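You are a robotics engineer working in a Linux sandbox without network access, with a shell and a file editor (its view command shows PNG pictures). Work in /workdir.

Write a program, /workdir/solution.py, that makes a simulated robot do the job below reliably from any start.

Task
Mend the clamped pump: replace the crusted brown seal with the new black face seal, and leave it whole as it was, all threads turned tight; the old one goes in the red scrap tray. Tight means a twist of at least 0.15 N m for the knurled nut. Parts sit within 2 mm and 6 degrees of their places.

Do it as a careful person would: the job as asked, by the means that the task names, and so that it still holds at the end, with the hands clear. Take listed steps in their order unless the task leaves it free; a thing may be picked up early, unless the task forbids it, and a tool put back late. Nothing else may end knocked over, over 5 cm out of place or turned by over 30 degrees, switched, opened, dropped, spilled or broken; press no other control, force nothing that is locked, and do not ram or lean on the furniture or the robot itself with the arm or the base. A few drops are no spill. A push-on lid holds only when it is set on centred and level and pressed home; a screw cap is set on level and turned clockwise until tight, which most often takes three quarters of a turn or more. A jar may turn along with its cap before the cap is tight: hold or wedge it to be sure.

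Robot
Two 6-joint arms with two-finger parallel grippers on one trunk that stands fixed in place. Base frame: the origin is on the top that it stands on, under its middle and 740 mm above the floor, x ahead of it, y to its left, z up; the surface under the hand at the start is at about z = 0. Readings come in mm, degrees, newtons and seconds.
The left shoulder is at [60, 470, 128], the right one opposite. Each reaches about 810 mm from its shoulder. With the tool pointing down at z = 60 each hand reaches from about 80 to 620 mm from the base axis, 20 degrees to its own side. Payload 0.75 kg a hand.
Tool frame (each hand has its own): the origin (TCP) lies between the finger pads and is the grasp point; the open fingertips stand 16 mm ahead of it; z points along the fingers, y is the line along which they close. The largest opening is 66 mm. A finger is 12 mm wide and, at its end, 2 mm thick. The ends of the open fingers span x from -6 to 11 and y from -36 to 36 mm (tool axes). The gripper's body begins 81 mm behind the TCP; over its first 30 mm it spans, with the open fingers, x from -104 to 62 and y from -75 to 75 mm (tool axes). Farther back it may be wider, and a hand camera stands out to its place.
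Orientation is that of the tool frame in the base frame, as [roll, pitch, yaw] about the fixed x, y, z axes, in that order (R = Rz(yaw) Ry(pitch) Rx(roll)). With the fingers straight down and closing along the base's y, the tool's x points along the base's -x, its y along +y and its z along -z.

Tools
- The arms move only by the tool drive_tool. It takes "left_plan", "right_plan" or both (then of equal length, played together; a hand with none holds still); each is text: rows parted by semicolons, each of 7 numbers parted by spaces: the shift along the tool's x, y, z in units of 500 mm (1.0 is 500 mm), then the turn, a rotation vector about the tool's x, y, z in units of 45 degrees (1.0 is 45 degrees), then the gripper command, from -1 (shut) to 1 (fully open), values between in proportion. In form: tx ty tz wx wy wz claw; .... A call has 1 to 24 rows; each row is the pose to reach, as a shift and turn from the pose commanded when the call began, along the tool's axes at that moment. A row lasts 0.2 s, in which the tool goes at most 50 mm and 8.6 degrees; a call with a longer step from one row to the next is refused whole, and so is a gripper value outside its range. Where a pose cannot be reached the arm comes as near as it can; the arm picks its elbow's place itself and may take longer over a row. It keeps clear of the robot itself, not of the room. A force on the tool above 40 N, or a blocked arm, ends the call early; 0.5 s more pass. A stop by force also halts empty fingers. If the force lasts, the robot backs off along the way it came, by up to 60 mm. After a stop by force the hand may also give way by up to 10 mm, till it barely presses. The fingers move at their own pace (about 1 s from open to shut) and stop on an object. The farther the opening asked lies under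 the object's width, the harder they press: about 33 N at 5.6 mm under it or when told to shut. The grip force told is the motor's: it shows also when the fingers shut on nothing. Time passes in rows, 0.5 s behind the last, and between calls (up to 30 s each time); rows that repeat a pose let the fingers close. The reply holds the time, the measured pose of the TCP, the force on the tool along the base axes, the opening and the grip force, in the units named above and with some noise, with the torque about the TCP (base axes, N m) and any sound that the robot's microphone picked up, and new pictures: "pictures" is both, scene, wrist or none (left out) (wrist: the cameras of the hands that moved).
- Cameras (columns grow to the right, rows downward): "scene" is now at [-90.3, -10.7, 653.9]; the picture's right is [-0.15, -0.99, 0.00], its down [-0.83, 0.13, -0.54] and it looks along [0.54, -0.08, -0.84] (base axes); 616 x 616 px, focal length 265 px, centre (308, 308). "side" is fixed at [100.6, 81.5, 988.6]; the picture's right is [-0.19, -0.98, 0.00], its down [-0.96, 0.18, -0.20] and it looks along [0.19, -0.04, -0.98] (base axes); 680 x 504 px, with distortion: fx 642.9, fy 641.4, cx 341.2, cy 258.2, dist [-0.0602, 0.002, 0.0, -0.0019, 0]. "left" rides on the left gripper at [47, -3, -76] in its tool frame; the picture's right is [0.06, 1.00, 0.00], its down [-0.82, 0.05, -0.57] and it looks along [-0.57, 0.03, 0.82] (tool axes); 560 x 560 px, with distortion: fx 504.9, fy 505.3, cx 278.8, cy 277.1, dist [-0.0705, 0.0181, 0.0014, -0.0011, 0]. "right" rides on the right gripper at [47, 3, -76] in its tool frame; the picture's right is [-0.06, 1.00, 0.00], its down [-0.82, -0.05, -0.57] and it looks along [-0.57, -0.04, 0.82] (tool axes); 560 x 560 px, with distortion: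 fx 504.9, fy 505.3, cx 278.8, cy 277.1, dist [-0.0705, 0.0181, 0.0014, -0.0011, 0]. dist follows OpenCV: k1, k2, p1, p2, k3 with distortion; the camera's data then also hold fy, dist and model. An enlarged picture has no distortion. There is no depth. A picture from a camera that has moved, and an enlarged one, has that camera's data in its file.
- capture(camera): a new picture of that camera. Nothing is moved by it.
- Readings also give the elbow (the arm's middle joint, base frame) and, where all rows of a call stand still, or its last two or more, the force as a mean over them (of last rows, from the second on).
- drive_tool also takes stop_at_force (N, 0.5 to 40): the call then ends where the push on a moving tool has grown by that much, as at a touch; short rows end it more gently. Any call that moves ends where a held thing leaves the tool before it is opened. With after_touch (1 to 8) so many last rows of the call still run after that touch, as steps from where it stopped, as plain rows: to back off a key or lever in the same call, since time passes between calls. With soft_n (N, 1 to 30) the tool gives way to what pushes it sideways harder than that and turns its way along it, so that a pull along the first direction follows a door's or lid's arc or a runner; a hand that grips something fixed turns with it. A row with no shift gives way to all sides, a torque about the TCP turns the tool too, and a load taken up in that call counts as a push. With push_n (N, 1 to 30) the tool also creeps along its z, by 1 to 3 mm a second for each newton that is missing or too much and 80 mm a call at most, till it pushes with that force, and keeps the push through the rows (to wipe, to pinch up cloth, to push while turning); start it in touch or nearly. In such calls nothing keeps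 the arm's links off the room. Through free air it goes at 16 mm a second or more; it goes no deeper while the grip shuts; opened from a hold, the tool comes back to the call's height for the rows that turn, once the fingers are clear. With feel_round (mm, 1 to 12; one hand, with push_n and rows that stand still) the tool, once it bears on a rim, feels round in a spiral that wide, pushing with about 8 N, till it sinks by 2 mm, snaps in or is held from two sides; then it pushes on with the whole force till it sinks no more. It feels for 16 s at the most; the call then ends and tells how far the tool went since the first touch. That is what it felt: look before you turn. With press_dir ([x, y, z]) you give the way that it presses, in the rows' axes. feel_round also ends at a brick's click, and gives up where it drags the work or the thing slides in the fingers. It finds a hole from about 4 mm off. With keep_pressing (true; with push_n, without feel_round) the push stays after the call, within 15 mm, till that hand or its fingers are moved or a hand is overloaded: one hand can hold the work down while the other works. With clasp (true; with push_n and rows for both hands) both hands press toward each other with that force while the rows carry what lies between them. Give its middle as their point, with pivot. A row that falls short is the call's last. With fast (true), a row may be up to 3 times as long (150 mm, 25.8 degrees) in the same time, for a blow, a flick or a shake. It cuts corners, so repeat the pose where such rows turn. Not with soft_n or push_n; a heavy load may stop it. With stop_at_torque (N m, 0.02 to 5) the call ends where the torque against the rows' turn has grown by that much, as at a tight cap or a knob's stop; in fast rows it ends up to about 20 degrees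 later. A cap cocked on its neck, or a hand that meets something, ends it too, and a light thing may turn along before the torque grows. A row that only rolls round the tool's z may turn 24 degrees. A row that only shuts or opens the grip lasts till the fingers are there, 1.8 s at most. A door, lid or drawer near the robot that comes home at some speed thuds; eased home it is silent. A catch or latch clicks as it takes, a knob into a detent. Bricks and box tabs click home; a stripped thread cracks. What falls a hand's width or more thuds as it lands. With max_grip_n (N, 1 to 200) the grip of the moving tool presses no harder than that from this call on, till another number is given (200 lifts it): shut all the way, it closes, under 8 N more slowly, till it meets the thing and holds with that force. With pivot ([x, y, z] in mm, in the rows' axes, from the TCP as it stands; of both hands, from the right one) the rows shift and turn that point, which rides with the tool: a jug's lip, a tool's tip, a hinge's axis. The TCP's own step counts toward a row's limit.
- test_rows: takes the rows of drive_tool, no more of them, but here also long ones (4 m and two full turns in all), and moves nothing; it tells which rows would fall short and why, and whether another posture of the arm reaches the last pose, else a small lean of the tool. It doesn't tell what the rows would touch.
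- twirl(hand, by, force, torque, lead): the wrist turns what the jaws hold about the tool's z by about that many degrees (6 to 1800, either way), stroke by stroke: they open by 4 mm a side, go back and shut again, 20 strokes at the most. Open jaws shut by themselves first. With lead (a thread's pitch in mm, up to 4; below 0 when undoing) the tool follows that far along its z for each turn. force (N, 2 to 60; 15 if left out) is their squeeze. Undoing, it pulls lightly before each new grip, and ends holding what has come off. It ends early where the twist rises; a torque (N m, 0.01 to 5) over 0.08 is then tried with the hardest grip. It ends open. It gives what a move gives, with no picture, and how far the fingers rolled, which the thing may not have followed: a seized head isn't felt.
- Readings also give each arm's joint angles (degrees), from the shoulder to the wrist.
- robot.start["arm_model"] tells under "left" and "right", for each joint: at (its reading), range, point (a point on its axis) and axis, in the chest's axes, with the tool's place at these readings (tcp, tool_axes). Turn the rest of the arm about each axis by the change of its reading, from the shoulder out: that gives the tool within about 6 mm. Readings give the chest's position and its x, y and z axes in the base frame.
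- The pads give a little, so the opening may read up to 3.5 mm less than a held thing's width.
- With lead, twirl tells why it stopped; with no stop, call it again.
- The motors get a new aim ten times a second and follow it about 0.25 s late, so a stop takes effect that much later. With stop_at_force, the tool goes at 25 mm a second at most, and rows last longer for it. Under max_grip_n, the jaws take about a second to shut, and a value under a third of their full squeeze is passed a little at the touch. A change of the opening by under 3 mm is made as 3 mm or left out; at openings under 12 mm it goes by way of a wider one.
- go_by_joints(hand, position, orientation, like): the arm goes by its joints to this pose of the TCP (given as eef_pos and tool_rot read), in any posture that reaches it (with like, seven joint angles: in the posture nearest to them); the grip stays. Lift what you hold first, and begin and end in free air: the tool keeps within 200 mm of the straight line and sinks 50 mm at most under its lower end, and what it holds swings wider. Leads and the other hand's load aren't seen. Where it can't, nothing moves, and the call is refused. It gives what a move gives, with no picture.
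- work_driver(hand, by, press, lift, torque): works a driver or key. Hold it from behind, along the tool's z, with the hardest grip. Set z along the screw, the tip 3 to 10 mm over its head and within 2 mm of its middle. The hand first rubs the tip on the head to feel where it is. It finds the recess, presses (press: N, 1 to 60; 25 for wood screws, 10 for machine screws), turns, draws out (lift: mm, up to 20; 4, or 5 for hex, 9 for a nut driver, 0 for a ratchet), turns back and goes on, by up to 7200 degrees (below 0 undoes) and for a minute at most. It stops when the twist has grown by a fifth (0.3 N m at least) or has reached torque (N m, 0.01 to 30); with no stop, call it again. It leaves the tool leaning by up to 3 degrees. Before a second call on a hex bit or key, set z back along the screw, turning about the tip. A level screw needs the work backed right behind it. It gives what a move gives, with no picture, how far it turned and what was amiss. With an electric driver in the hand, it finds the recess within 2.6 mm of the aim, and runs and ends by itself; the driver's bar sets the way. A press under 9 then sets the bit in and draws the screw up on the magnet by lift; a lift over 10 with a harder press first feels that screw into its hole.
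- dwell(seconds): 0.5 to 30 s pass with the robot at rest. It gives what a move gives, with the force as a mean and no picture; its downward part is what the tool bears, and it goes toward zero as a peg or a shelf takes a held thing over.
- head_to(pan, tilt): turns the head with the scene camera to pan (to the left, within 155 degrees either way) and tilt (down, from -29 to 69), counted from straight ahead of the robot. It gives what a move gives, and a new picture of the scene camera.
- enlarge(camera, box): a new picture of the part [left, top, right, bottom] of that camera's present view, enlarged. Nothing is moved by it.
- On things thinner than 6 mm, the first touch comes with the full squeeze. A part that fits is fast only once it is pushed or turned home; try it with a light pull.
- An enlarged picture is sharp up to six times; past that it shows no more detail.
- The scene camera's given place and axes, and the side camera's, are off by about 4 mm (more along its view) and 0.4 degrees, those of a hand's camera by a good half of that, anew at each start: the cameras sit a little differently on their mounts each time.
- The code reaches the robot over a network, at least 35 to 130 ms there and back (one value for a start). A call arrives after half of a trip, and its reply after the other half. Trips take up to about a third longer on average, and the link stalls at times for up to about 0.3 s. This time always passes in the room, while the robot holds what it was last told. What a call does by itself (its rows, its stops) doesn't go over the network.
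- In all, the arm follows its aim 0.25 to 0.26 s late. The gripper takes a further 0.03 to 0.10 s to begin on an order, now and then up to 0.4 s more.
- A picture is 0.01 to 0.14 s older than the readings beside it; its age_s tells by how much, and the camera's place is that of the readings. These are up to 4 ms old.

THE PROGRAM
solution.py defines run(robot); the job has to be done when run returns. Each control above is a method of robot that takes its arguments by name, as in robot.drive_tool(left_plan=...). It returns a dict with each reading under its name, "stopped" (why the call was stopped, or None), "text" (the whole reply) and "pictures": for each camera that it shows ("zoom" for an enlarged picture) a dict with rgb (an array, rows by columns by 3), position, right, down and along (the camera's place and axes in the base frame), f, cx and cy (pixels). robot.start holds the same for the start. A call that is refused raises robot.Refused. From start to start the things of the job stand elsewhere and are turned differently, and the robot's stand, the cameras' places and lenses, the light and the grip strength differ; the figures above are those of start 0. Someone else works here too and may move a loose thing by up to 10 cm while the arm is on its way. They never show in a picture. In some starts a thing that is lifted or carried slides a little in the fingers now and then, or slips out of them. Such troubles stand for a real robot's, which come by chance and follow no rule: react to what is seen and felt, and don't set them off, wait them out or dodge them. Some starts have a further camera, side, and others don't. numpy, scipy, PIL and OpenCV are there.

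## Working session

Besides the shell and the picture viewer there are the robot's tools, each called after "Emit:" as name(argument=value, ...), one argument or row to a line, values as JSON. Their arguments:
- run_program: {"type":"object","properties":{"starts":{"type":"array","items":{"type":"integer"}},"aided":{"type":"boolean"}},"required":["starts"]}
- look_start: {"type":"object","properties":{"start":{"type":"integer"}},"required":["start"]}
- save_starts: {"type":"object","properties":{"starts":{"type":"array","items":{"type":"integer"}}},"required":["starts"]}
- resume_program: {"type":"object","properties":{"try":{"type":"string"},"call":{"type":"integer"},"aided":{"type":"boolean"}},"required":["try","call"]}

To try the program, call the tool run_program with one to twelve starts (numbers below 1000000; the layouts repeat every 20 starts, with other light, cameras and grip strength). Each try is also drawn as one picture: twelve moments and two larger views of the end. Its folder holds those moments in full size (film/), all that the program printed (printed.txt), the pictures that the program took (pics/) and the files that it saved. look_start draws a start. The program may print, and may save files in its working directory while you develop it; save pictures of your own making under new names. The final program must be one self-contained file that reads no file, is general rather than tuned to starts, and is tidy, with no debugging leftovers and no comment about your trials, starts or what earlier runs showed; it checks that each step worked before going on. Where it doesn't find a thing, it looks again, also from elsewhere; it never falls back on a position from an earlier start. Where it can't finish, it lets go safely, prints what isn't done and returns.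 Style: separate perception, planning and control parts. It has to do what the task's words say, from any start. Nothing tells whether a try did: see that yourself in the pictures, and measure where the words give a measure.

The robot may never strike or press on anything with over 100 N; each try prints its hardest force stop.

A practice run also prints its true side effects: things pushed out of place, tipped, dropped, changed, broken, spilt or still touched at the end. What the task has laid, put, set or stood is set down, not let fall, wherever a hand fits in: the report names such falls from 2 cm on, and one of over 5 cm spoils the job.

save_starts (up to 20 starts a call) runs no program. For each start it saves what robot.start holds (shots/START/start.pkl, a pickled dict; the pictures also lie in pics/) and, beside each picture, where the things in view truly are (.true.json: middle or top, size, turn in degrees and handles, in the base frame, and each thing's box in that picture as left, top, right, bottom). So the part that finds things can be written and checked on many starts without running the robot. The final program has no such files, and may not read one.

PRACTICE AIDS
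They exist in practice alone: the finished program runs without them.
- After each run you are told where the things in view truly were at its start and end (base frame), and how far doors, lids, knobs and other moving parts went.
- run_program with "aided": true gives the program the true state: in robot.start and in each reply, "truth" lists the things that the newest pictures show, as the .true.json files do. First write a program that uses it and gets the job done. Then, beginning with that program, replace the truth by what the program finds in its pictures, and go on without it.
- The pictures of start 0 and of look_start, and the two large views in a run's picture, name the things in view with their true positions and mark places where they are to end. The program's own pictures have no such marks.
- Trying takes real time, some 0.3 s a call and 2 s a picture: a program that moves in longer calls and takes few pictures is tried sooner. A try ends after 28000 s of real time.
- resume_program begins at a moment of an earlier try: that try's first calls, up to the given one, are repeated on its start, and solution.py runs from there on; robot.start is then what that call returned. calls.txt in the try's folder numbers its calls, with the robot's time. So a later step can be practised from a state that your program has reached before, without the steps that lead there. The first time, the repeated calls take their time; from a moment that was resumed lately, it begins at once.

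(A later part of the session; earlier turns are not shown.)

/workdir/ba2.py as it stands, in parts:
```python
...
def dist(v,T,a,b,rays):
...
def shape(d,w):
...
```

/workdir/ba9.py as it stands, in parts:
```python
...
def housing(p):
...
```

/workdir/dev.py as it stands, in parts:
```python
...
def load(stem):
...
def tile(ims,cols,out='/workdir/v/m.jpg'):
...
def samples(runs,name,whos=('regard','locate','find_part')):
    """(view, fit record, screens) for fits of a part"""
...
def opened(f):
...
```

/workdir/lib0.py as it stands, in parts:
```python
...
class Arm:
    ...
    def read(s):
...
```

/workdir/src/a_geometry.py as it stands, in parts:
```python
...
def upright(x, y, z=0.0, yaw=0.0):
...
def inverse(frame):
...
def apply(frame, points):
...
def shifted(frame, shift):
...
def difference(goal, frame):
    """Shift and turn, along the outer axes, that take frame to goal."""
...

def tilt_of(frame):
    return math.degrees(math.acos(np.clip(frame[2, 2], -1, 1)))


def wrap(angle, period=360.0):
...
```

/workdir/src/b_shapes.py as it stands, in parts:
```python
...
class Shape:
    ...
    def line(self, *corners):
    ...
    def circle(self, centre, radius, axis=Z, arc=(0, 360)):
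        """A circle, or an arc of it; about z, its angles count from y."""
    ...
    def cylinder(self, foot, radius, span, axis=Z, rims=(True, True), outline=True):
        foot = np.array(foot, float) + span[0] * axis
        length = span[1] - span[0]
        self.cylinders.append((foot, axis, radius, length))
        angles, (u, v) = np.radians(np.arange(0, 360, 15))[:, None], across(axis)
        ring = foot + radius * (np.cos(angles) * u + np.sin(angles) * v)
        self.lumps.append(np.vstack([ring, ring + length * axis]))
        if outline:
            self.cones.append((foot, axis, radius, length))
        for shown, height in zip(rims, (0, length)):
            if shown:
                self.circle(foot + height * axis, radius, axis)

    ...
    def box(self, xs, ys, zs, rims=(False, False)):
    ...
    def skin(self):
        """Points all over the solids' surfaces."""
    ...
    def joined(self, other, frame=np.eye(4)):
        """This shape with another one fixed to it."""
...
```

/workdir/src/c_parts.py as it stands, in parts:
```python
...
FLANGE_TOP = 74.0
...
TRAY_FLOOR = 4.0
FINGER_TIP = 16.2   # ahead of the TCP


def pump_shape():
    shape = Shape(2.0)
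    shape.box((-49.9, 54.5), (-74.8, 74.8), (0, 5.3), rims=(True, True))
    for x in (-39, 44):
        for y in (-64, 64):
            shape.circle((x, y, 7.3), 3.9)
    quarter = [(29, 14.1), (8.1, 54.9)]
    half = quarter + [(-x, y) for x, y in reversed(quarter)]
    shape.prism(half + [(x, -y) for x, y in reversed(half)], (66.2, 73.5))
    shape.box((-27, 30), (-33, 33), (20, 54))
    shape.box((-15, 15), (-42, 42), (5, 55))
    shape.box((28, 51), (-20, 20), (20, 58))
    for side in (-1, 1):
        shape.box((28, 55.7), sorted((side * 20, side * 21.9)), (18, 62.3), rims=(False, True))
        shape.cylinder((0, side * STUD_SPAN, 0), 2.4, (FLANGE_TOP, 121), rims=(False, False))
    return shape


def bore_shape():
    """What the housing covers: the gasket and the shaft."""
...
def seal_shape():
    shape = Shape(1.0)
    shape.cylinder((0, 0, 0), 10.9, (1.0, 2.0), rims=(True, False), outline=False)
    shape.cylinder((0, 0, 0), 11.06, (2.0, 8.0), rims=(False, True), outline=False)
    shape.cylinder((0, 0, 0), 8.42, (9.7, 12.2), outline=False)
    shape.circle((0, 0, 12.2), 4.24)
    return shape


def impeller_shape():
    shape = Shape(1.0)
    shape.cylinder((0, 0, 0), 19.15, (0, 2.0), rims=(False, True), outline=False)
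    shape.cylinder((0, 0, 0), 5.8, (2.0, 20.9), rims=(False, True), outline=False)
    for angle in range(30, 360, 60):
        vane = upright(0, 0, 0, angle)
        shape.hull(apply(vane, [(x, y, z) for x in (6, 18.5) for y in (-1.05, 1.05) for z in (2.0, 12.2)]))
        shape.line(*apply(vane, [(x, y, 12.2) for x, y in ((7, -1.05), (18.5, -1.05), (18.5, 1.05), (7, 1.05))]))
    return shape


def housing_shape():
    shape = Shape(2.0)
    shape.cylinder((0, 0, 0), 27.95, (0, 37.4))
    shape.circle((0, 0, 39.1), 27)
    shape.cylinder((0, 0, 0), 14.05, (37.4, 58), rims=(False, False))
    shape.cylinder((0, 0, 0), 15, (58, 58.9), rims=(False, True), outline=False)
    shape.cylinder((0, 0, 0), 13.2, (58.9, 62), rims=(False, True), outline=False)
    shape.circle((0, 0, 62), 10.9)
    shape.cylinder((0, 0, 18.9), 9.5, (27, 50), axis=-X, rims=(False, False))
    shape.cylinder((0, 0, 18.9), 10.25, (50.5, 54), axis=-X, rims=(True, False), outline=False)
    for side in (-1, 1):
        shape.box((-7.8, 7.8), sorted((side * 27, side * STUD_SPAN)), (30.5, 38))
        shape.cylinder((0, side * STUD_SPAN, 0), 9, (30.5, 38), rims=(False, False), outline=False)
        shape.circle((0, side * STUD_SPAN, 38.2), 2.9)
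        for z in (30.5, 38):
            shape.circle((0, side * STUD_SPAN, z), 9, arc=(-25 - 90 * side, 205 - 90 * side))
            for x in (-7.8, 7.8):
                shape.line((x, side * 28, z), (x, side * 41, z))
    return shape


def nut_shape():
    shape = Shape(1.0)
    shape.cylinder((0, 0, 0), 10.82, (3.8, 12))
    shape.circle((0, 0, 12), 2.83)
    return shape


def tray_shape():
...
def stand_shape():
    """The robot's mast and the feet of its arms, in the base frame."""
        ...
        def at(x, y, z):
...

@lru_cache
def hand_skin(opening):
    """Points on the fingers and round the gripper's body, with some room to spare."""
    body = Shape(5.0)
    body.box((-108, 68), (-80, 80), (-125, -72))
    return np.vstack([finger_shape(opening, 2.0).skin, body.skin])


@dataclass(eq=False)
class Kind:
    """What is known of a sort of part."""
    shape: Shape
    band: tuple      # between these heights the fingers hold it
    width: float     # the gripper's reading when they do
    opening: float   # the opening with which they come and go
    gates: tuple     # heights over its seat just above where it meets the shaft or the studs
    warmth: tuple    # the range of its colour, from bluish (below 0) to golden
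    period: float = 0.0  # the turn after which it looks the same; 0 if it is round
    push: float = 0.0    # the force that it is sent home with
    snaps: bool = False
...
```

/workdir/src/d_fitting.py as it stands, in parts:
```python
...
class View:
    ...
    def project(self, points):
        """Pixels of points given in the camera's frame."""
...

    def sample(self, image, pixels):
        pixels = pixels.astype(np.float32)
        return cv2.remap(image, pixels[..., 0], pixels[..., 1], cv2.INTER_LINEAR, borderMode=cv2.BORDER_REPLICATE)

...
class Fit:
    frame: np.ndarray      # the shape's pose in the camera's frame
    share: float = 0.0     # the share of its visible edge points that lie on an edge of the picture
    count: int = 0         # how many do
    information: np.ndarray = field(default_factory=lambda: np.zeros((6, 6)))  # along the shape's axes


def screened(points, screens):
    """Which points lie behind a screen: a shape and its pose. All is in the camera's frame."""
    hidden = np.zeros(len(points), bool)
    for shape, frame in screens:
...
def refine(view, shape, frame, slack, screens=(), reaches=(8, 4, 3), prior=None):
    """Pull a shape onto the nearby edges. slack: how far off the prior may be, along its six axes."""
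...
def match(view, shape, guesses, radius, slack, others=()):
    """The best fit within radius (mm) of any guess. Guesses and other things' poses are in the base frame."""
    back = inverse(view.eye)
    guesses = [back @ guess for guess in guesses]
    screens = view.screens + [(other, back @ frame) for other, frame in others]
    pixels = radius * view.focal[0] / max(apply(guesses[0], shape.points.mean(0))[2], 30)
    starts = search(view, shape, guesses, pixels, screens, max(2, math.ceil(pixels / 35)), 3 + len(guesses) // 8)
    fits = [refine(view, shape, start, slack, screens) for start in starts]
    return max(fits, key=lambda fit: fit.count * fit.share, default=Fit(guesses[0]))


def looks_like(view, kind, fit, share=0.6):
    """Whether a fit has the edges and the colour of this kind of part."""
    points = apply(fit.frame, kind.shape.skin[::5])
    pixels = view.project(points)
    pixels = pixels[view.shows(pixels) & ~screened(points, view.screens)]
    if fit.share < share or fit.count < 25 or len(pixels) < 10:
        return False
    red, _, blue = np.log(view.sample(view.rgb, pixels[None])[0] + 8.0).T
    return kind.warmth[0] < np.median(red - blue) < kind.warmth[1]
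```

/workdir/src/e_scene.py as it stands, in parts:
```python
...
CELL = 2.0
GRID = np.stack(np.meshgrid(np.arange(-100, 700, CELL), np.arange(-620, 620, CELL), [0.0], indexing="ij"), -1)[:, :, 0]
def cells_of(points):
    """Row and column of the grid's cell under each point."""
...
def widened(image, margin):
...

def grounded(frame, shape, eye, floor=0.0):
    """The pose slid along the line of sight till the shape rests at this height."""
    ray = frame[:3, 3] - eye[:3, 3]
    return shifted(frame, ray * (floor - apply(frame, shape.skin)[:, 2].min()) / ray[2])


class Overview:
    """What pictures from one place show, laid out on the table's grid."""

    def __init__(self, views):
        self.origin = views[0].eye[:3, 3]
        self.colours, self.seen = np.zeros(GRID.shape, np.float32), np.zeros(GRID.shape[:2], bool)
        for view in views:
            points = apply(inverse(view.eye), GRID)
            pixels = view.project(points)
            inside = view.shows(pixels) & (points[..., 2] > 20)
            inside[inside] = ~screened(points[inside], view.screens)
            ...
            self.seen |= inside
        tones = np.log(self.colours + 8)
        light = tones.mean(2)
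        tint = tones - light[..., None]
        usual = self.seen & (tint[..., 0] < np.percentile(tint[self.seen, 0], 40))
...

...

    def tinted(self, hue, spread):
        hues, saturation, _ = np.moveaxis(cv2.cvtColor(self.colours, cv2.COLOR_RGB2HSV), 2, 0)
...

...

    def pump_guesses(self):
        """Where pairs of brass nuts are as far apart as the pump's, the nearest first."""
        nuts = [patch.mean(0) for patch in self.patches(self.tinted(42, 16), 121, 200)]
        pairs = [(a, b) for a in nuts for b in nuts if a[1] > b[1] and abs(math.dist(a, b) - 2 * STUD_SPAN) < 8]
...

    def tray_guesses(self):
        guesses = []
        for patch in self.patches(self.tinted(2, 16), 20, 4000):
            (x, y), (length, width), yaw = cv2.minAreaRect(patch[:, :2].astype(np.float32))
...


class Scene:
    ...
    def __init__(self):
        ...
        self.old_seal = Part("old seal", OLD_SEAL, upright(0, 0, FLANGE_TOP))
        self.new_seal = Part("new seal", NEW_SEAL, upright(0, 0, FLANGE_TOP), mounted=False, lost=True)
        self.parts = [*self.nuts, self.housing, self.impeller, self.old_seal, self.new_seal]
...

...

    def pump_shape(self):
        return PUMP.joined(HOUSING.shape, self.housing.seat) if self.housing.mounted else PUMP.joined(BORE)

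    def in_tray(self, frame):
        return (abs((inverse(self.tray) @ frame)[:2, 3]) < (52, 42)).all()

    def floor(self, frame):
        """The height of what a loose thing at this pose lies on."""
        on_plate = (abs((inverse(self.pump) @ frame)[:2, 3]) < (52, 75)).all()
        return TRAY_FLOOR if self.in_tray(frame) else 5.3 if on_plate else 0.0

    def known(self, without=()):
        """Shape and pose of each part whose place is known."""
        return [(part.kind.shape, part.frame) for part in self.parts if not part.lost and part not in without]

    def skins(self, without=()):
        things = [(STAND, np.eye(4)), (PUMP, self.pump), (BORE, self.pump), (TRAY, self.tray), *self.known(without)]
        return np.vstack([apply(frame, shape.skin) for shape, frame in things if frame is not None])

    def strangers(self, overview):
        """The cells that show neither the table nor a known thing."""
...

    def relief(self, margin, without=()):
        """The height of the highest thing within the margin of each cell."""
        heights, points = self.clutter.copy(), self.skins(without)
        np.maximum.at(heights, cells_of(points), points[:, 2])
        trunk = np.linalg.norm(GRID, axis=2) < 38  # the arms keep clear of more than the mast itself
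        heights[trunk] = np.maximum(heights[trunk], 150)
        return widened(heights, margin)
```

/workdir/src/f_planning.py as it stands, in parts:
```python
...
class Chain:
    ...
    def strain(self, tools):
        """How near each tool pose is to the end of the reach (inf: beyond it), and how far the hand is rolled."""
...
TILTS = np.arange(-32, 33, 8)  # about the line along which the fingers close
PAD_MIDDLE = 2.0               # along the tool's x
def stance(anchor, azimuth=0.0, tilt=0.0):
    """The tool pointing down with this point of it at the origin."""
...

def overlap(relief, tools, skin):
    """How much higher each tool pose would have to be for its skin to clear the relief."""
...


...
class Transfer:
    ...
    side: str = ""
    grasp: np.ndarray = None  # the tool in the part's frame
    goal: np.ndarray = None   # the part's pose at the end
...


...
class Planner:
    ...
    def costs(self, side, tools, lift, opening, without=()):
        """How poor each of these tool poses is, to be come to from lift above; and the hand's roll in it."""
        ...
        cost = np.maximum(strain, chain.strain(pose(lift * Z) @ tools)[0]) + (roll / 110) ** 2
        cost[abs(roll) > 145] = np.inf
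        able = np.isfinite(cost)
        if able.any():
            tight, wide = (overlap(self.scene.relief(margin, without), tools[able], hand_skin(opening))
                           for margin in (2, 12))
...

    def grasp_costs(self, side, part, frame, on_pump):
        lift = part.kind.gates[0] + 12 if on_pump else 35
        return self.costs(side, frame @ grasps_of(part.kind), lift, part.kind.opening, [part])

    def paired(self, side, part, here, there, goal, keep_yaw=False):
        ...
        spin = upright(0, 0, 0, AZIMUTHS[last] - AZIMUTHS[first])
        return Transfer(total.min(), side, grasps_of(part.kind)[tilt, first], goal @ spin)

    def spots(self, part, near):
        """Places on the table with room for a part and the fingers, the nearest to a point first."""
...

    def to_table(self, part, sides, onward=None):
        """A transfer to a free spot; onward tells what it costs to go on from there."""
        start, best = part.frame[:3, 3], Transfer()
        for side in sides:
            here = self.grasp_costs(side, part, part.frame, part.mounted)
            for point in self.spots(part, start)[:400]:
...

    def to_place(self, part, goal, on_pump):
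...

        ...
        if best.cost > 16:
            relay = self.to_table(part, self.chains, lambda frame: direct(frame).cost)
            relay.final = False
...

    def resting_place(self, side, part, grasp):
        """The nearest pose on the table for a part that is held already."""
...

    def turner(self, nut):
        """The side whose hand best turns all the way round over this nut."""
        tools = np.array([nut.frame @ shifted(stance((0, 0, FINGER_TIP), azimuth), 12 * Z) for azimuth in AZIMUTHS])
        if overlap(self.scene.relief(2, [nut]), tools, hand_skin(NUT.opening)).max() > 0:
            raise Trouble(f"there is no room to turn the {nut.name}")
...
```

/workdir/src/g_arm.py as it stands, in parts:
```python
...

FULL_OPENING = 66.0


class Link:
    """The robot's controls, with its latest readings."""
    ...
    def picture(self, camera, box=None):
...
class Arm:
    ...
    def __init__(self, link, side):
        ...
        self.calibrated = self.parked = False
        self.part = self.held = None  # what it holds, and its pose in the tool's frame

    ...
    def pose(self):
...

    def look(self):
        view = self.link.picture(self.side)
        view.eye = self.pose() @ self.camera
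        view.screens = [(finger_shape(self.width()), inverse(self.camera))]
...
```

View /workdir/v/m.jpg

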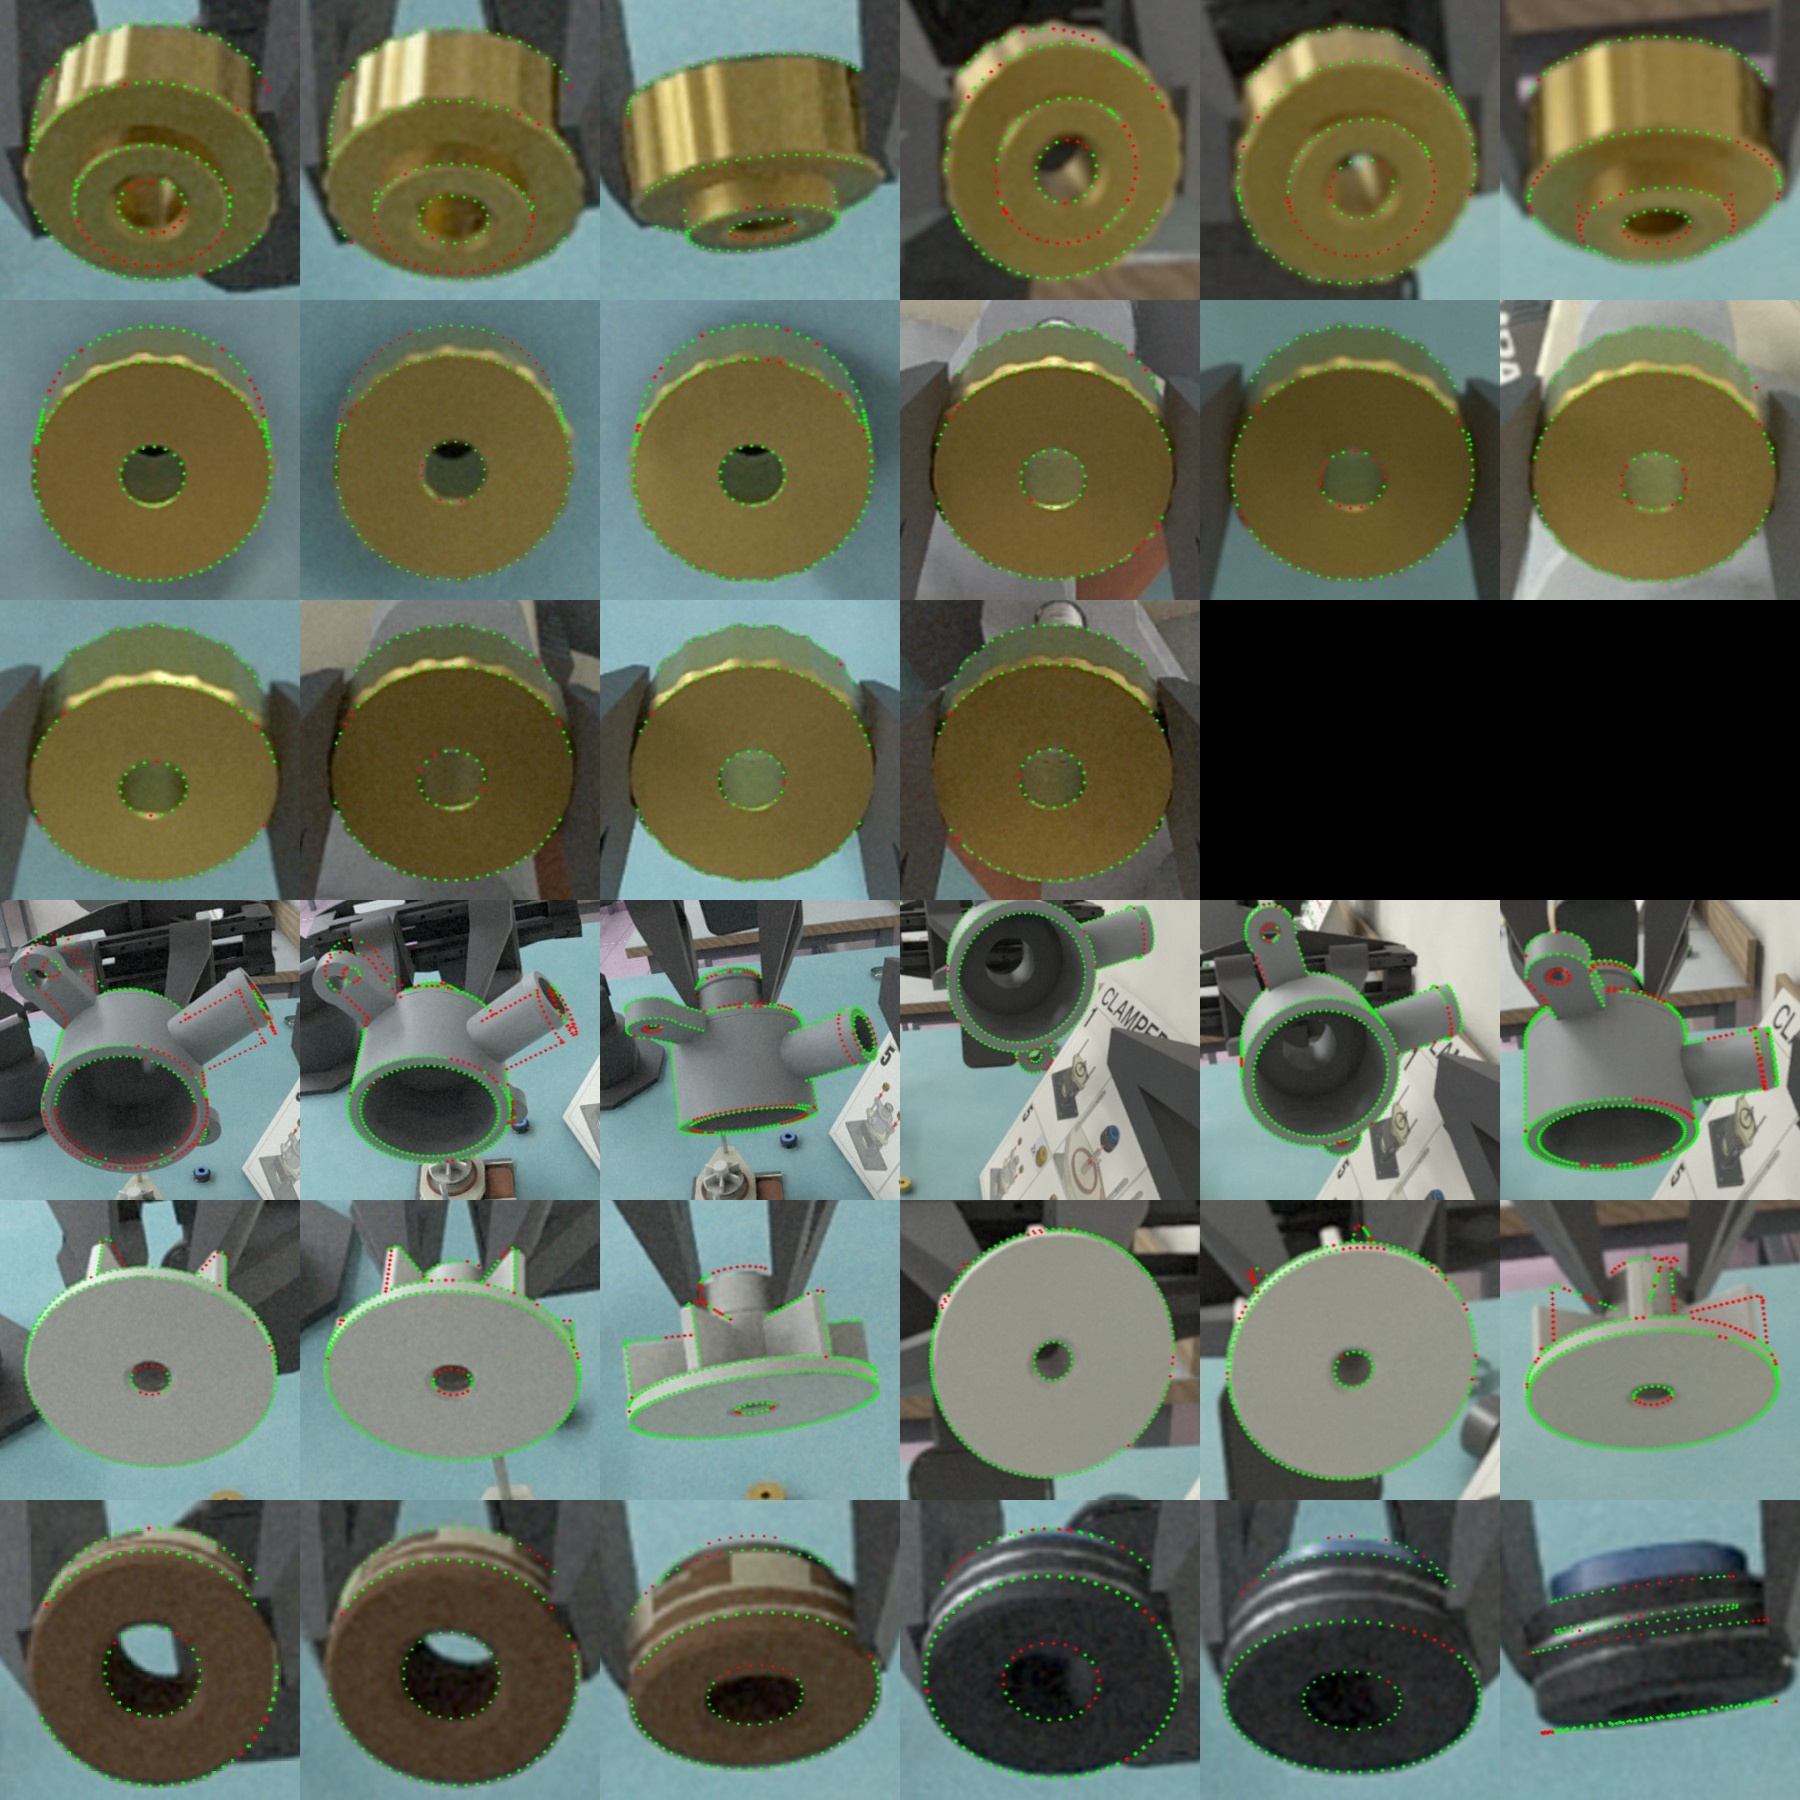

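```bash
cd /workdir; cp src/c_parts.py /tmp/c_old.py; python3 - <<'E'
def sub(f,a,b,n=1):
    s=open('src/'+f).read(); assert s.count(a)>=1,(f,a); open('src/'+f,'w').write(s.replace(a,b,n))
sub('c_parts.py','''    shape.cylinder((0, 0, 0), 10.82, (3.8, 12))
    shape.circle((0, 0, 12), 2.83)
''','''    shape.cylinder((0, 0, 0), 6.55, (0, 3), rims=(True, False))
    shape.cylinder((0, 0, 0), 10.76, (3, 11.3), rims=(True, False))
    shape.cylinder((0, 0, 0), 10.59, (11.3, 12), rims=(False, True), outline=False)
    for z in (0, 12):
        shape.circle((0, 0, z), 2.86)
''')
sub('c_parts.py','''    shape.cylinder((0, 0, 0), 10.9, (1.0, 2.0), rims=(True, False), outline=False)
    shape.cylinder((0, 0, 0), 11.06, (2.0, 8.0), rims=(False, True), outline=False)
    shape.cylinder((0, 0, 0), 8.42, (9.7, 12.2), outline=False)
    shape.circle((0, 0, 12.2), 4.24)
''','''    shape.cylinder((0, 0, 0), 10, (0, 1.0), rims=(False, False), outline=False)
    shape.cylinder((0, 0, 0), 10.9, (1.0, 2.0), rims=(True, False), outline=False)
    shape.cylinder((0, 0, 0), 11.06, (2.0, 8.0), rims=(False, True))
    shape.cylinder((0, 0, 0), 8.42, (9.7, 12.2))
    for z in (0, 12.2):
        shape.circle((0, 0, z), 4.24)
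''')
sub('c_parts.py','''    shape.cylinder((0, 0, 0), 19.15, (0, 2.0), rims=(False, True), outline=False)
    shape.cylinder((0, 0, 0), 5.8, (2.0, 20.9), rims=(False, True), outline=False)
''','''    shape.cylinder((0, 0, 0), 19.15, (0, 2.0), rims=(False, True), outline=False)
    shape.circle((0, 0, 0), 18.85)
    shape.circle((0, 0, 0), 3)
    shape.cylinder((0, 0, 0), 5.8, (2.0, 13), rims=(False, False), outline=False)
    shape.cylinder((0, 0, 0), 5.8, (13, 20.9), rims=(False, True))
''')
sub('c_parts.py','''(18.5, 1.05), (7, 1.05))]))
''','''(18.5, 1.05), (7, 1.05))]))
        shape.line(*apply(vane, [(18.5, 0, 3), (18.5, 0, 12)]))
''')
sub('c_parts.py','''    shape.circle((0, 0, 39.1), 27)
''','''    shape.circle((0, 0, 0), 23.85)
    shape.circle((0, 0, 39.1), 27)
''')
sub('c_parts.py','''axis=-X, rims=(True, False), outline=False)
''','''axis=-X, rims=(False, False))
    for radius in (7, 9.4):
        shape.circle((-54.4, 0, 18.9), radius, axis=X)
''')
E
cat > t9.py <<'E'
from dev import *
import c_parts as new
old={}; exec(open('/tmp/c_old.py').read(),old)
for name,k in (('nut','NUT'),('old','OLD_SEAL'),('new','NEW_SEAL'),('impeller','IMPELLER'),('housing','HOUSING')):
  for who in ('regard','locate'):
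    S=[f for f in samples(['023_start5[0-6]'],name,(who,)) if f['share']>0.65][:60]; R=[]
    for f in S:
        v=opened(f); sl=[1.5,1.5,1.5,.6,.6,3] if who=='regard' else [4,4,4,1.5,1.5,4]
        a=refine(v,old[k].shape,f['frame'],sl,v.screens); b=refine(v,getattr(new,k).shape,f['frame'],sl,v.screens)
        R.append(np.r_[a.share,b.share,a.count,b.count,difference(inverse(a.frame)@b.frame,np.eye(4))])
    R=np.array(R); print(name,who,len(R),R.mean(0),R[:,1].min().round(2),R[:,4:].std(0))
for k in ('NUT','NEW_SEAL','IMPELLER','HOUSING'):
    sh=getattr(new,k).shape; com=sh.skin.mean(0); C=np.vstack(sh.lumps); eq=np.unique(ConvexHull(C).equations.round(5),axis=0)
    d=-(eq[:,:3]@com+eq[:,3]); foot=com+d[:,None]*eq[:,:3]; st=(foot@eq[:,:3].T+eq[:,3]).max(1)<2e-3
    print(k,com,sorted((round(math.degrees(math.acos(-n[2]))),round(math.degrees(math.atan2(-n[1],-n[0]))),round(float(h),1)) for n,h in zip(eq[st,:3],d[st]))[::(4 if k!='HOUSING' and k!='IMPELLER' else 1)])
E
python3 t9.py
```

```text
nut regard 60 [ 0.86  0.9  84.67 90.97  0.1  -0.05  0.    0.09  0.29  0.02] 0.76 [0.09 0.2  0.2  0.52 0.34 0.03]
nut locate 60 [  0.92   0.91 123.47 121.43  -0.03   0.02   0.46   0.17   0.01  -0.01] 0.73 [0.07 0.12 0.32 0.99 0.7  0.06]
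old regard 14 [  0.73   0.72 124.64 126.5    0.01  -0.    -0.01  -0.     0.     0.  ] 0.66 [0.02 0.02 0.03 0.01 0.02 0.  ]
old locate 23 [  0.77   0.77 152.78 165.7    0.05   0.05  -0.1    0.02  -0.1   -0.  ] 0.67 [0.06 0.07 0.15 0.08 0.17 0.03]
new regard 33 [  0.84   0.84 148.58 151.15  -0.    -0.    -0.02  -0.     0.    -0.  ] 0.75 [0.02 0.01 0.03 0.01 0.01 0.  ]
new locate 26 [  0.87   0.87 177.77 190.38   0.02  -0.06  -0.17  -0.11  -0.04  -0.01] 0.74 [0.06 0.09 0.1  0.16 0.12 0.04]
impeller regard 47 [  0.81   0.76 146.57 157.04  -0.01  -0.02   0.06  -0.02   0.     0.06] 0.68 [0.03 0.1  0.16 0.07 0.07 0.08]
impeller locate 42 [  0.9    0.84 242.76 255.79  -0.     0.02   0.04  -0.01  -0.     0.02] 0.68 [0.01 0.03 0.07 0.03 0.09 0.03]
housing regard 60 [  0.89   0.89 286.62 285.45  -0.01   0.     0.01  -0.     0.01  -0.  ] 0.78 [0.02 0.01 0.02 0.01 0.02 0.01]
housing locate 42 [  0.84   0.84 328.95 327.24  -0.02   0.     0.02  -0.     0.02  -0.01] 0.72 [0.02 0.01 0.02 0.01 0.02 0.02]
NUT [ 0.01 -0.03  6.25] [(0, 0, 6.3), (90, -128, 10.7), (90, -68, 10.7), (90, -8, 10.7), (90, 52, 10.6), (90, 112, 10.6), (90, 172, 10.7)]
NEW_SEAL [ 0.04 -0.01  5.49] [(0, 0, 5.5), (90, -128, 11.0), (90, -68, 11.0), (90, -8, 11.0), (90, 52, 11.0), (90, 112, 10.9), (90, 172, 10.9), (122, -128, 10.6), (122, -67, 10.7), (122, -8, 10.7), (122, 52, 10.6), (122, 113, 10.6), (122, 172, 10.6)]
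IMPELLER [ 0.01 -0.01  5.36] [(0, 0, 5.4), (93, -158, 18.8), (93, -142, 18.8), (93, -98, 18.8), (93, -82, 18.8), (93, -38, 18.8), (93, -22, 18.8), (93, 22, 18.8), (93, 38, 18.8), (93, 82, 18.8), (93, 98, 18.8), (93, 142, 18.8), (93, 158, 18.8), (94, -150, 18.9), (94, -90, 18.9), (94, -30, 18.9), (94, 30, 18.9), (94, 90, 18.9), (94, 150, 18.9), (104, -120, 17.7), (104, -60, 17.7), (104, 0, 17.7), (104, 60, 17.7), (104, 120, 17.7), (104, 180, 17.7), (141, -120, 15.7), (141, -60, 15.7), (141, 0, 15.7), (141, 60, 15.7), (141, 120, 15.7), (141, 180, 15.7), (146, -158, 16.1), (146, -150, 16.1), (146, -142, 16.1), (146, -97, 16.1), (146, -90, 16.1), (146, -83, 16.1), (146, -38, 16.1), (146, -30, 16.1), (146, -22, 16.1), (146, 22, 16.1), (146, 30, 16.1), (146, 38, 16.1), (146, 83, 16.1), (146, 90, 16.1), (146, 97, 16.1), (146, 142, 16.1), (146, 150, 16.1), (146, 158, 16.1), (180, -180, 15.5)]
HOUSING [-4.63  0.02 28.1 ] [(0, 180, 28.1), (52, -113, 40.5), (52, 113, 40.5), (57, -57, 36.6), (57, 57, 36.6), (84, -50, 40.5), (84, 50, 40.6), (90, -172, 32.3), (90, -158, 32.0), (90, 0, 49.4), (90, 158, 32.0), (90, 172, 32.3), (121, -172, 32.5), (121, -157, 32.2), (121, 157, 32.3), (121, 172, 32.5), (134, -37, 30.4), (134, 37, 30.4), (141, 9, 31.7), (143, -128, 36.7), (143, 128, 36.7), (180, 0, 33.9)]
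```

```bash
cd /workdir; python3 - <<'E'
def sub(f,a,b,n=1):
    s=open('src/'+f).read(); assert s.count(a)>=1,(f,a); open('src/'+f,'w').write(s.replace(a,b,n))
def between(f,a,b,new):
    s=open('src/'+f).read(); i=s.index(a); j=s.index(b,i) if b else len(s); open('src/'+f,'w').write(s[:i]+new+s[j:])
sub('a_geometry.py','''def tilt_of(frame):''','''def tipping(direction, goal=Z):
    """The least rotation that takes one direction to another."""
    return Rotation.align_vectors([goal], [direction])[0].as_matrix()


def tilt_of(frame):''')
sub('b_shapes.py','np.arange(0, 360, 15))','np.arange(7.5, 360, 15))')
sub('c_parts.py','''        shape.line(*apply(vane, [(18.5, 0, 3), (18.5, 0, 12)]))
''','')
sub('c_parts.py','''FINGER_TIP = 16.2   # ahead of the TCP
''','''PLATE_TOP = 5.3
FINGER_TIP = 16.2   # ahead of the TCP
FULL_OPENING = 66.0
''')
sub('c_parts.py','(0, 5.3), rims','(0, PLATE_TOP), rims')
sub('g_arm.py','''FULL_OPENING = 66.0


''','')
between('c_parts.py','@dataclass(eq=False)\nclass Kind',None,'''@dataclass(frozen=True)
class Band:
    """A round stretch of a part, between two heights, by which the fingers can hold it."""
    low: float
    high: float
    width: float  # the gripper's reading when they do

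    @property
    def opening(self):
        """The opening with which they come and go."""
        return min(self.width + 11.5, FULL_OPENING)


@dataclass(eq=False)
class Kind:
    """What is known of a sort of part."""
    shape: Shape
    band: Band
    gates: tuple         # heights over its seat just above where it meets the shaft or the studs
    warmth: tuple        # the range of its colour, from bluish (below 0) to golden
    period: float = 0.0  # the turn after which it looks the same; 0 if it is round
    push: float = 0.0    # the force that it is sent home with
    snaps: bool = False
    spare_bands: tuple = ()  # for when it has fallen over

    @cached_property
    def middle(self):
        return self.shape.skin.mean(0)

    @cached_property
    def radius(self):
        return np.linalg.norm(self.shape.skin - self.middle, axis=1).max()

    @cached_property
    def rests(self):
        """The poses in which it can lie with its middle over the origin, the most upright first."""
        planes = np.unique(ConvexHull(np.vstack(self.shape.lumps)).equations.round(5), axis=0)
        heights = -planes @ np.r_[self.middle, 1]
        feet = self.middle + heights[:, None] * planes[:, :3]
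        stable = (feet @ planes[:, :3].T + planes[:, 3]).max(1) < 0.002
        rests = []
        for height, up in sorted(zip(heights[stable], -planes[stable, :3]), key=lambda face: face[0]):
            if all(up @ rest[2, :3] < 0.975 for rest in rests):
                rests.append(pose(height * Z - tipping(up) @ self.middle, tipping(up)))
        return sorted(rests, key=tilt_of)

    @cached_property
    def aspects(self):
        """For each rest that looks different from the others, its poses all the way round."""
        def look(rest):
            side = round(math.degrees(math.atan2(rest[2, 1], rest[2, 0])))
            return round(tilt_of(rest) / 5), side % self.period if self.period else 0

        return [[upright(0, 0, 0, yaw) @ rest
                 for yaw in np.arange(0, 360 if abs(rest[2, 2]) < 0.99 else self.period or 1, 12)]
                for rest in {look(rest): rest for rest in self.rests}.values()]

    def settled(self, frame, within):
        """The pose tipped about its middle into the nearest rest, if that takes no more than this angle."""
        up = max((frame[:3, :3] @ rest[2, :3] for rest in self.rests), key=lambda up: up[2])
        if up[2] < math.cos(math.radians(within)):
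            return frame
        middle = apply(frame, self.middle)
        return pose(middle, tipping(up)) @ shifted(frame, -middle)


PUMP, BORE, TRAY, STAND = pump_shape(), bore_shape(), tray_shape(), stand_shape()
NUT = Kind(nut_shape(), Band(4, 12, 20.3), (13,), (0.5, 4))
HOUSING = Kind(housing_shape(), Band(42, 58, 27), (36, 21), (-0.4, 0.3), period=360, push=10,
               spare_bands=(Band(0, 28, 55),))
IMPELLER = Kind(impeller_shape(), Band(13.8, 20.5, 11.7), (17,), (-0.25, 0.3), period=60, push=34, snaps=True,
                spare_bands=(Band(0, 2, 37),))
OLD_SEAL = Kind(seal_shape(), Band(2.3, 8, 20.7), (29,), (0.15, 1.3))
NEW_SEAL = Kind(seal_shape(), Band(2.3, 8, 20.5), (29,), (-2, 0.12), push=14)


@dataclass(eq=False)
class Part:
    name: str
    kind: Kind
    seat: np.ndarray          # its place on the pump, in the pump's frame
    frame: np.ndarray = None  # where it was last seen
    mounted: bool = True      # it is on its shaft or stud
    fitted: bool = True       # and sits there as it should
    lost: bool = False
    rise: float = 0.0         # of a nut on its stud, over its seat

    @property
    def skin(self):
        return apply(self.frame, self.kind.shape.skin)

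    @property
    def middle(self):
        return apply(self.frame, self.kind.middle)


''')

# ---------------- scene
between('e_scene.py','def grounded(','class Overview','''def heights_of(points):
    """The highest of these points over each cell."""
    heights = np.zeros(GRID.shape[:2])
    np.maximum.at(heights, cells_of(points), points[:, 2])
    return heights


def tinted(colours, hue, spread):
    hues, saturation, _ = np.moveaxis(cv2.cvtColor(colours.astype(np.float32), cv2.COLOR_RGB2HSV), 2, 0)
    return (abs(wrap(hues - hue)) < spread) & (saturation > 0.45)


brass, red = partial(tinted, hue=42, spread=16), partial(tinted, hue=2, spread=16)


''')
sub('e_scene.py','''        tones = np.log(self.colours + 8)
        light = tones.mean(2)
        tint = tones - light[..., None]''','''        self.tones = np.log(self.colours + 8)
        light = self.tones.mean(2)
        tint = self.tones - light[..., None]''')
between('e_scene.py','    def tinted(self','    def pump_guesses','''    def changed(self, earlier):
        """The cells that look different from an earlier overview."""
        change = self.tones - earlier.tones
        change -= np.median(change[self.bare & earlier.bare], 0)
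        return self.seen & earlier.seen & (np.linalg.norm(change, axis=2) > 0.3)

    def lifted(self, points, height):
        """Where things seen at these points of the table are, if they are at this height."""
        return self.origin + (points - self.origin) * (1 - height / self.origin[2])

    def patches(self, mask, height, least):
        """The points of each patch of at least this area, were they at this height; the largest first."""
        _, labels, stats, _ = cv2.connectedComponentsWithStats((mask & ~self.bare).astype(np.uint8))
        areas = stats[1:, cv2.CC_STAT_AREA] * CELL ** 2
        return [self.lifted(GRID[labels == 1 + i], height) for i in np.argsort(-areas) if areas[i] >= least]

''')
sub('e_scene.py','self.tinted(42, 16)','brass(self.colours)')
sub('e_scene.py','self.tinted(2, 16)','red(self.colours)')
sub('e_scene.py','upright(0, 0, FLANGE_TOP), mounted=False, lost=True)','upright(0, 0, FLANGE_TOP), mounted=False, fitted=False, lost=True)')
between('e_scene.py','    def pump_shape(self)','    def known(','''    def pump_shape(self):
        return PUMP.joined(HOUSING.shape, self.housing.seat) if self.housing.fitted else PUMP.joined(BORE)

    def in_tray(self, point):
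        return (abs(apply(inverse(self.tray), point) - 15 * Z) < (52, 42, 15)).all()

    def floor(self, point):
        """The height of the table, or of what lies flat on it, under a point."""
        on_plate = (abs(apply(inverse(self.pump), point)[:2]) < (52, 75)).all()
        return TRAY_FLOOR if self.in_tray(point * (1, 1, 0) + Z) else PLATE_TOP * on_plate

    def is_set_aside(self, part):
        """Whether a part stands on the bare table."""
        return tilt_of(part.frame) < 1 and part.frame[2, 3] < 8 and not self.floor(part.middle)

    def is_on_shaft(self, part):
        offset = inverse(self.pump @ part.seat) @ part.frame
        return math.hypot(*offset[:2, 3]) < 3 and -4 < offset[2, 3] < part.kind.gates[0] - 4 and tilt_of(offset) < 7

''')
between('e_scene.py','    def relief(',None,'''    def relief(self, margin, without=()):
        """The height of the highest thing within the margin of each cell."""
        return widened(np.maximum(self.clutter, heights_of(self.skins(without))), margin)

    def leads(self, part, overview, earlier):
        """The points on which a lost part may lie, the likeliest first."""
        tops, size = widened(heights_of(self.skins()), 4), part.kind.radius
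        odd = self.strangers(overview) if earlier is None else overview.changed(earlier)
        odd = cv2.morphologyEx(odd.astype(np.uint8), cv2.MORPH_OPEN, np.ones((2, 2))) > 0

        def by_distance(points):
            return sorted(points, key=lambda point: math.dist(point[:2], part.middle[:2]))

        def grounded(point):
            return np.r_[point[:2], self.floor(point)]

        points = []
        for mask in (odd, self.strangers(overview) & ~odd):
            patches = [patch for patch in overview.patches(mask, 0, 0.3 * size ** 2)
                       if len(patch) * CELL ** 2 < 8 * size ** 2]
            for point in by_distance(patch.mean(0) for patch in patches)[:3]:
                ray = overview.lifted(point, np.arange(170, 0, -2)[:, None]) - part.kind.middle[2] * Z
                perches = ray[(ray[:, 2] <= tops[cells_of(ray)]) & (ray[:, 2] > 15)]
                points += [*perches[:1], grounded(overview.lifted(point, part.kind.middle[2]))]
        hidden = GRID[::11, ::11][(~overview.bare & (self.clutter < 60))[::11, ::11]]
        hidden = hidden[np.linalg.norm(hidden - part.middle * (1, 1, 0), axis=1) < 220]
        perches = [point + top * Z for point, top in zip(hidden, tops[cells_of(hidden)]) if 40 < top < 140]
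        return points + by_distance([(self.pump @ part.seat)[:3, 3], *perches, *map(grounded, hidden)])


''')

# ---------------- planning
between('f_planning.py','@lru_cache\ndef grasps_of','def overlap','''@lru_cache
def grasps_of(band):
    """The tool's poses in the frame of an upright part that it holds, by tilt and azimuth."""
    anchor = (PAD_MIDDLE, 0, FINGER_TIP - (band.high - band.low) / 2)
    return np.array([[shifted(stance(anchor, azimuth, tilt), ((band.low + band.high) / 2 + 0.05 * abs(tilt)) * Z)
                      for azimuth in AZIMUTHS] for tilt in TILTS])


@lru_cache
def all_grasps_of(band):
    """The tool's poses from all sides, and how far each is from the band's middle (0 or 1)."""
    stances = np.array([stance((PAD_MIDDLE, 0, FINGER_TIP - 5.5), azimuth, tilt)
                        for azimuth in AZIMUTHS for tilt in range(-180, 180, 5)])
    middle, reach = (band.low + band.high) / 2, max((band.high - band.low) / 2 - 5, 3.5)
    return (np.vstack([pose((middle + way * reach) * Z) @ stances for way in (-1, 0, 1)]),
            np.repeat([1, 0, 1], len(stances)))


''')
sub('f_planning.py','''@dataclass
class Transfer:''','''def awkwardness(kind, band, frame):
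    """How poor each grasp from all sides is for a part that lies like this on the bare table."""
    grasps, off_middle = all_grasps_of(band)
    frame = pose((300, 0, frame[2, 3]), frame[:3, :3])
    tools = frame @ grasps
    lean, slope = np.degrees(np.arccos(np.clip(-tools[:, 2, 2], -1, 1))), np.degrees(np.arcsin(tools[:, 2, 1].clip(-1, 1)))
    able = (lean < 58) & (abs(slope) < 22)
    able[able] = overlap(widened(heights_of(apply(frame, kind.shape.skin)), 2), tools[able], hand_skin(band.opening)) < -0.5
    return np.where(able, (lean / 30) ** 2 + (slope / 8) ** 2 + off_middle, np.inf)


@dataclass
class Transfer:''')
sub('f_planning.py','''    grasp: np.ndarray = None  # the tool''','''    band: Band = None
    grasp: np.ndarray = None  # the tool''')
sub('f_planning.py','''        cost[abs(roll) > 145] = np.inf
''','''        cost[abs(roll) > 145] = np.inf
        rail = np.linspace((0, -75, -95, 1), (0, 75, -95, 1), 7) @ np.swapaxes(tools[..., :3, :], -1, -2)
        cost += np.clip(70 - np.linalg.norm(rail - (0, 0, 110), axis=-1).min(-1), 0, 20) / 2  # too near the trunk
''')
sub('f_planning.py','''frame @ grasps_of(part.kind), lift, part.kind.opening, [part])''','''frame @ grasps_of(part.kind.band), lift, part.kind.band.opening, [part])''')
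sub('f_planning.py','''        return Transfer(total.min(), side, grasps_of(part.kind)[tilt, first], goal @ spin)''','''        return Transfer(total.min(), side, part.kind.band, grasps_of(part.kind.band)[tilt, first], goal @ spin)''')
sub('f_planning.py','''    def to_table(self, part, sides, onward=None):''','''    def to_table(self, part, onward=None):''')
sub('f_planning.py','''        for side in sides:
            here''','''        for side in self.chains:
            here''')
sub('f_planning.py','self.to_table(part, self.chains, lambda','self.to_table(part, lambda')
between('f_planning.py','    def resting_place(','    def turner(','''    def righting(self, part):
        """A transfer that leaves a part that has fallen over more upright, or else with more room round it."""
        kind, options = part.kind, []
        for band in (kind.band, *kind.spare_bands):
            grasps = all_grasps_of(band)[0]
            lying = awkwardness(kind, band, shifted(part.frame, -min(part.skin[:, 2].min(), 0) * Z))
            theres = [(rest, awkwardness(kind, band, rest) + tilt_of(rest) / 4) for rest in kind.rests]
            for side in self.chains:
                here, able = lying.copy(), np.isfinite(lying)
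                here[able] += self.costs(side, part.frame @ grasps[able], 35, band.opening, [part])[0]
                options += [Transfer((here + there).min(), side, band, grasps[(here + there).argmin()], rest, False)
                            for rest, there in theres if np.isfinite((here + there).min())]
        for option in sorted(options, key=lambda option: option.cost)[:12]:
            option.goal = self.resting_place(option.side, part, option.band, option.grasp, option.goal)
            if option.goal is not None:
                return option
        return Transfer()

    def resting_place(self, side, part, band, grasp, rest):
        """A pose on the table, near where it is, for a part that is held like this and is to lie like that."""
        turns = np.array([upright(0, 0, 0, azimuth) @ rest for azimuth in AZIMUTHS])
        roll = self.chains[side].strain(part.frame @ grasp)[1]
        for point in self.spots(part, part.middle)[:150]:
            cost, rolls = self.costs(side, pose(point + 3 * Z) @ turns @ grasp, 30, band.opening, [part])
            if cost.min() < 3:
                return shifted(turns[(cost + abs(rolls - roll) / 150).argmin()], point)
        return None

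    def lookout(self, side, point, distance):
        """A tool pose from which its camera has a place in view at this distance, and its cost."""
        anchor = (15 - 0.42 * distance, 0, distance)
        tools = np.array([[shifted(stance(anchor, azimuth, tilt), point) for azimuth in AZIMUTHS] for tilt in TILTS])
        cost = self.costs(side, tools, 5, FULL_OPENING)[0] + (TILTS[:, None] / 16) ** 2
        cost[overlap(self.scene.relief(20), tools, hand_skin(FULL_OPENING)) > -20] = np.inf
        sight = np.linspace((47, 0, -76), anchor, 30)[:-4]
        cost += np.clip(overlap(self.scene.relief(8), tools, sight), 0, 60) / 10
        return tools.reshape(-1, 4, 4)[cost.argmin()], cost.min()

''')
sub('f_planning.py','hand_skin(NUT.opening)','hand_skin(NUT.band.opening)')

# ---------------- arm
sub('g_arm.py','''        self.part = self.held = None  # what it holds, and its pose in the tool's frame''','''        self.part = self.band = self.held = None  # what it holds, where, and its pose in the tool's frame''')
sub('g_arm.py','''    def look(self):
        view = self.link.picture(self.side)
''','''    def look(self, box=None):
        view = self.link.picture(self.side, box)
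''')
sub('d_fitting.py','''    def sample(self''','''    def box(self, points, border=0):
        """The part of the picture that takes in these points of the base frame."""
        pixels = self.project(apply(inverse(self.eye), points))
        return np.clip(np.r_[pixels.min(0) - border, pixels.max(0) + border], 0, np.tile(self.size, 2))

    def sample(self''')
sub('d_fitting.py','''def looks_like(''','''def match_any(view, kind, point, radius, others):
    """The best fit of a part that lies, in whatever way, within radius of a point."""
    fits = [match(view, kind.shape, pose(point) @ np.array(poses), radius, [6, 6, 6, 4, 4, 4], others)
            for poses in kind.aspects]
    return max(fits, key=lambda fit: fit.merit)


def looks_like(''')
sub('d_fitting.py','''# along the shape's axes
''','''# along the shape's axes

    @property
    def merit(self):
        return self.count * self.share
''')
sub('d_fitting.py','key=lambda fit: fit.count * fit.share','key=lambda fit: fit.merit')
sub('d_fitting.py','''    red, _, blue = np.log(view.sample(view.rgb, pixels[None])[0] + 8.0).T
    return kind.warmth[0] < np.median(red - blue) < kind.warmth[1]''','''    tones = np.log(view.sample(view.rgb, pixels[None])[0] + 8.0)
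    return kind.warmth[0] < np.median(tones[:, 0] - tones[:, 2]) < kind.warmth[1]''')
E
python3 - <<'E'
import json,glob
d='/workdir/runs/024_start48/pics/'
import os
fs=sorted(os.listdir(d))[:22]
for f in fs:
    if f.endswith('json') and ('zoom' in f or 'scene' in f) and 'true' not in f:
        j=json.load(open(d+f)); print(f,{k:j[k] for k in ('along','right','f','cx','cy') if k in j}, j.get('size'), j.get('width'))
E
```

```text
000_scene.json {'along': [0.5917, 0.0006, -0.8062], 'right': [0.001, -1.0, 0.0], 'f': 302.6, 'cx': 308.0, 'cy': 308.0} None None
003_scene.json {'along': [0.5006, 0.0005, -0.8657], 'right': [0.001, -1.0, 0.0], 'f': 302.6, 'cx': 308.0, 'cy': 308.0} None None
007_zoom.json {'along': [0.5006, 0.0005, -0.8657], 'right': [0.001, -1.0, 0.0], 'f': 703.5, 'cx': 30.2, 'cy': 255.7} None None
008_zoom.json {'along': [0.5006, 0.0005, -0.8657], 'right': [0.001, -1.0, 0.0], 'f': 706.1, 'cx': 589.2, 'cy': 256.7} None None
009_zoom.json {'along': [0.5006, 0.0005, -0.8657], 'right': [0.001, -1.0, 0.0], 'f': 1792.4, 'cx': 698.9, 'cy': 402.8} None None
010_zoom.json {'along': [0.5006, 0.0005, -0.8657], 'right': [0.001, -1.0, 0.0], 'f': 1792.4, 'cx': 947.7, 'cy': 462.0} None None
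```

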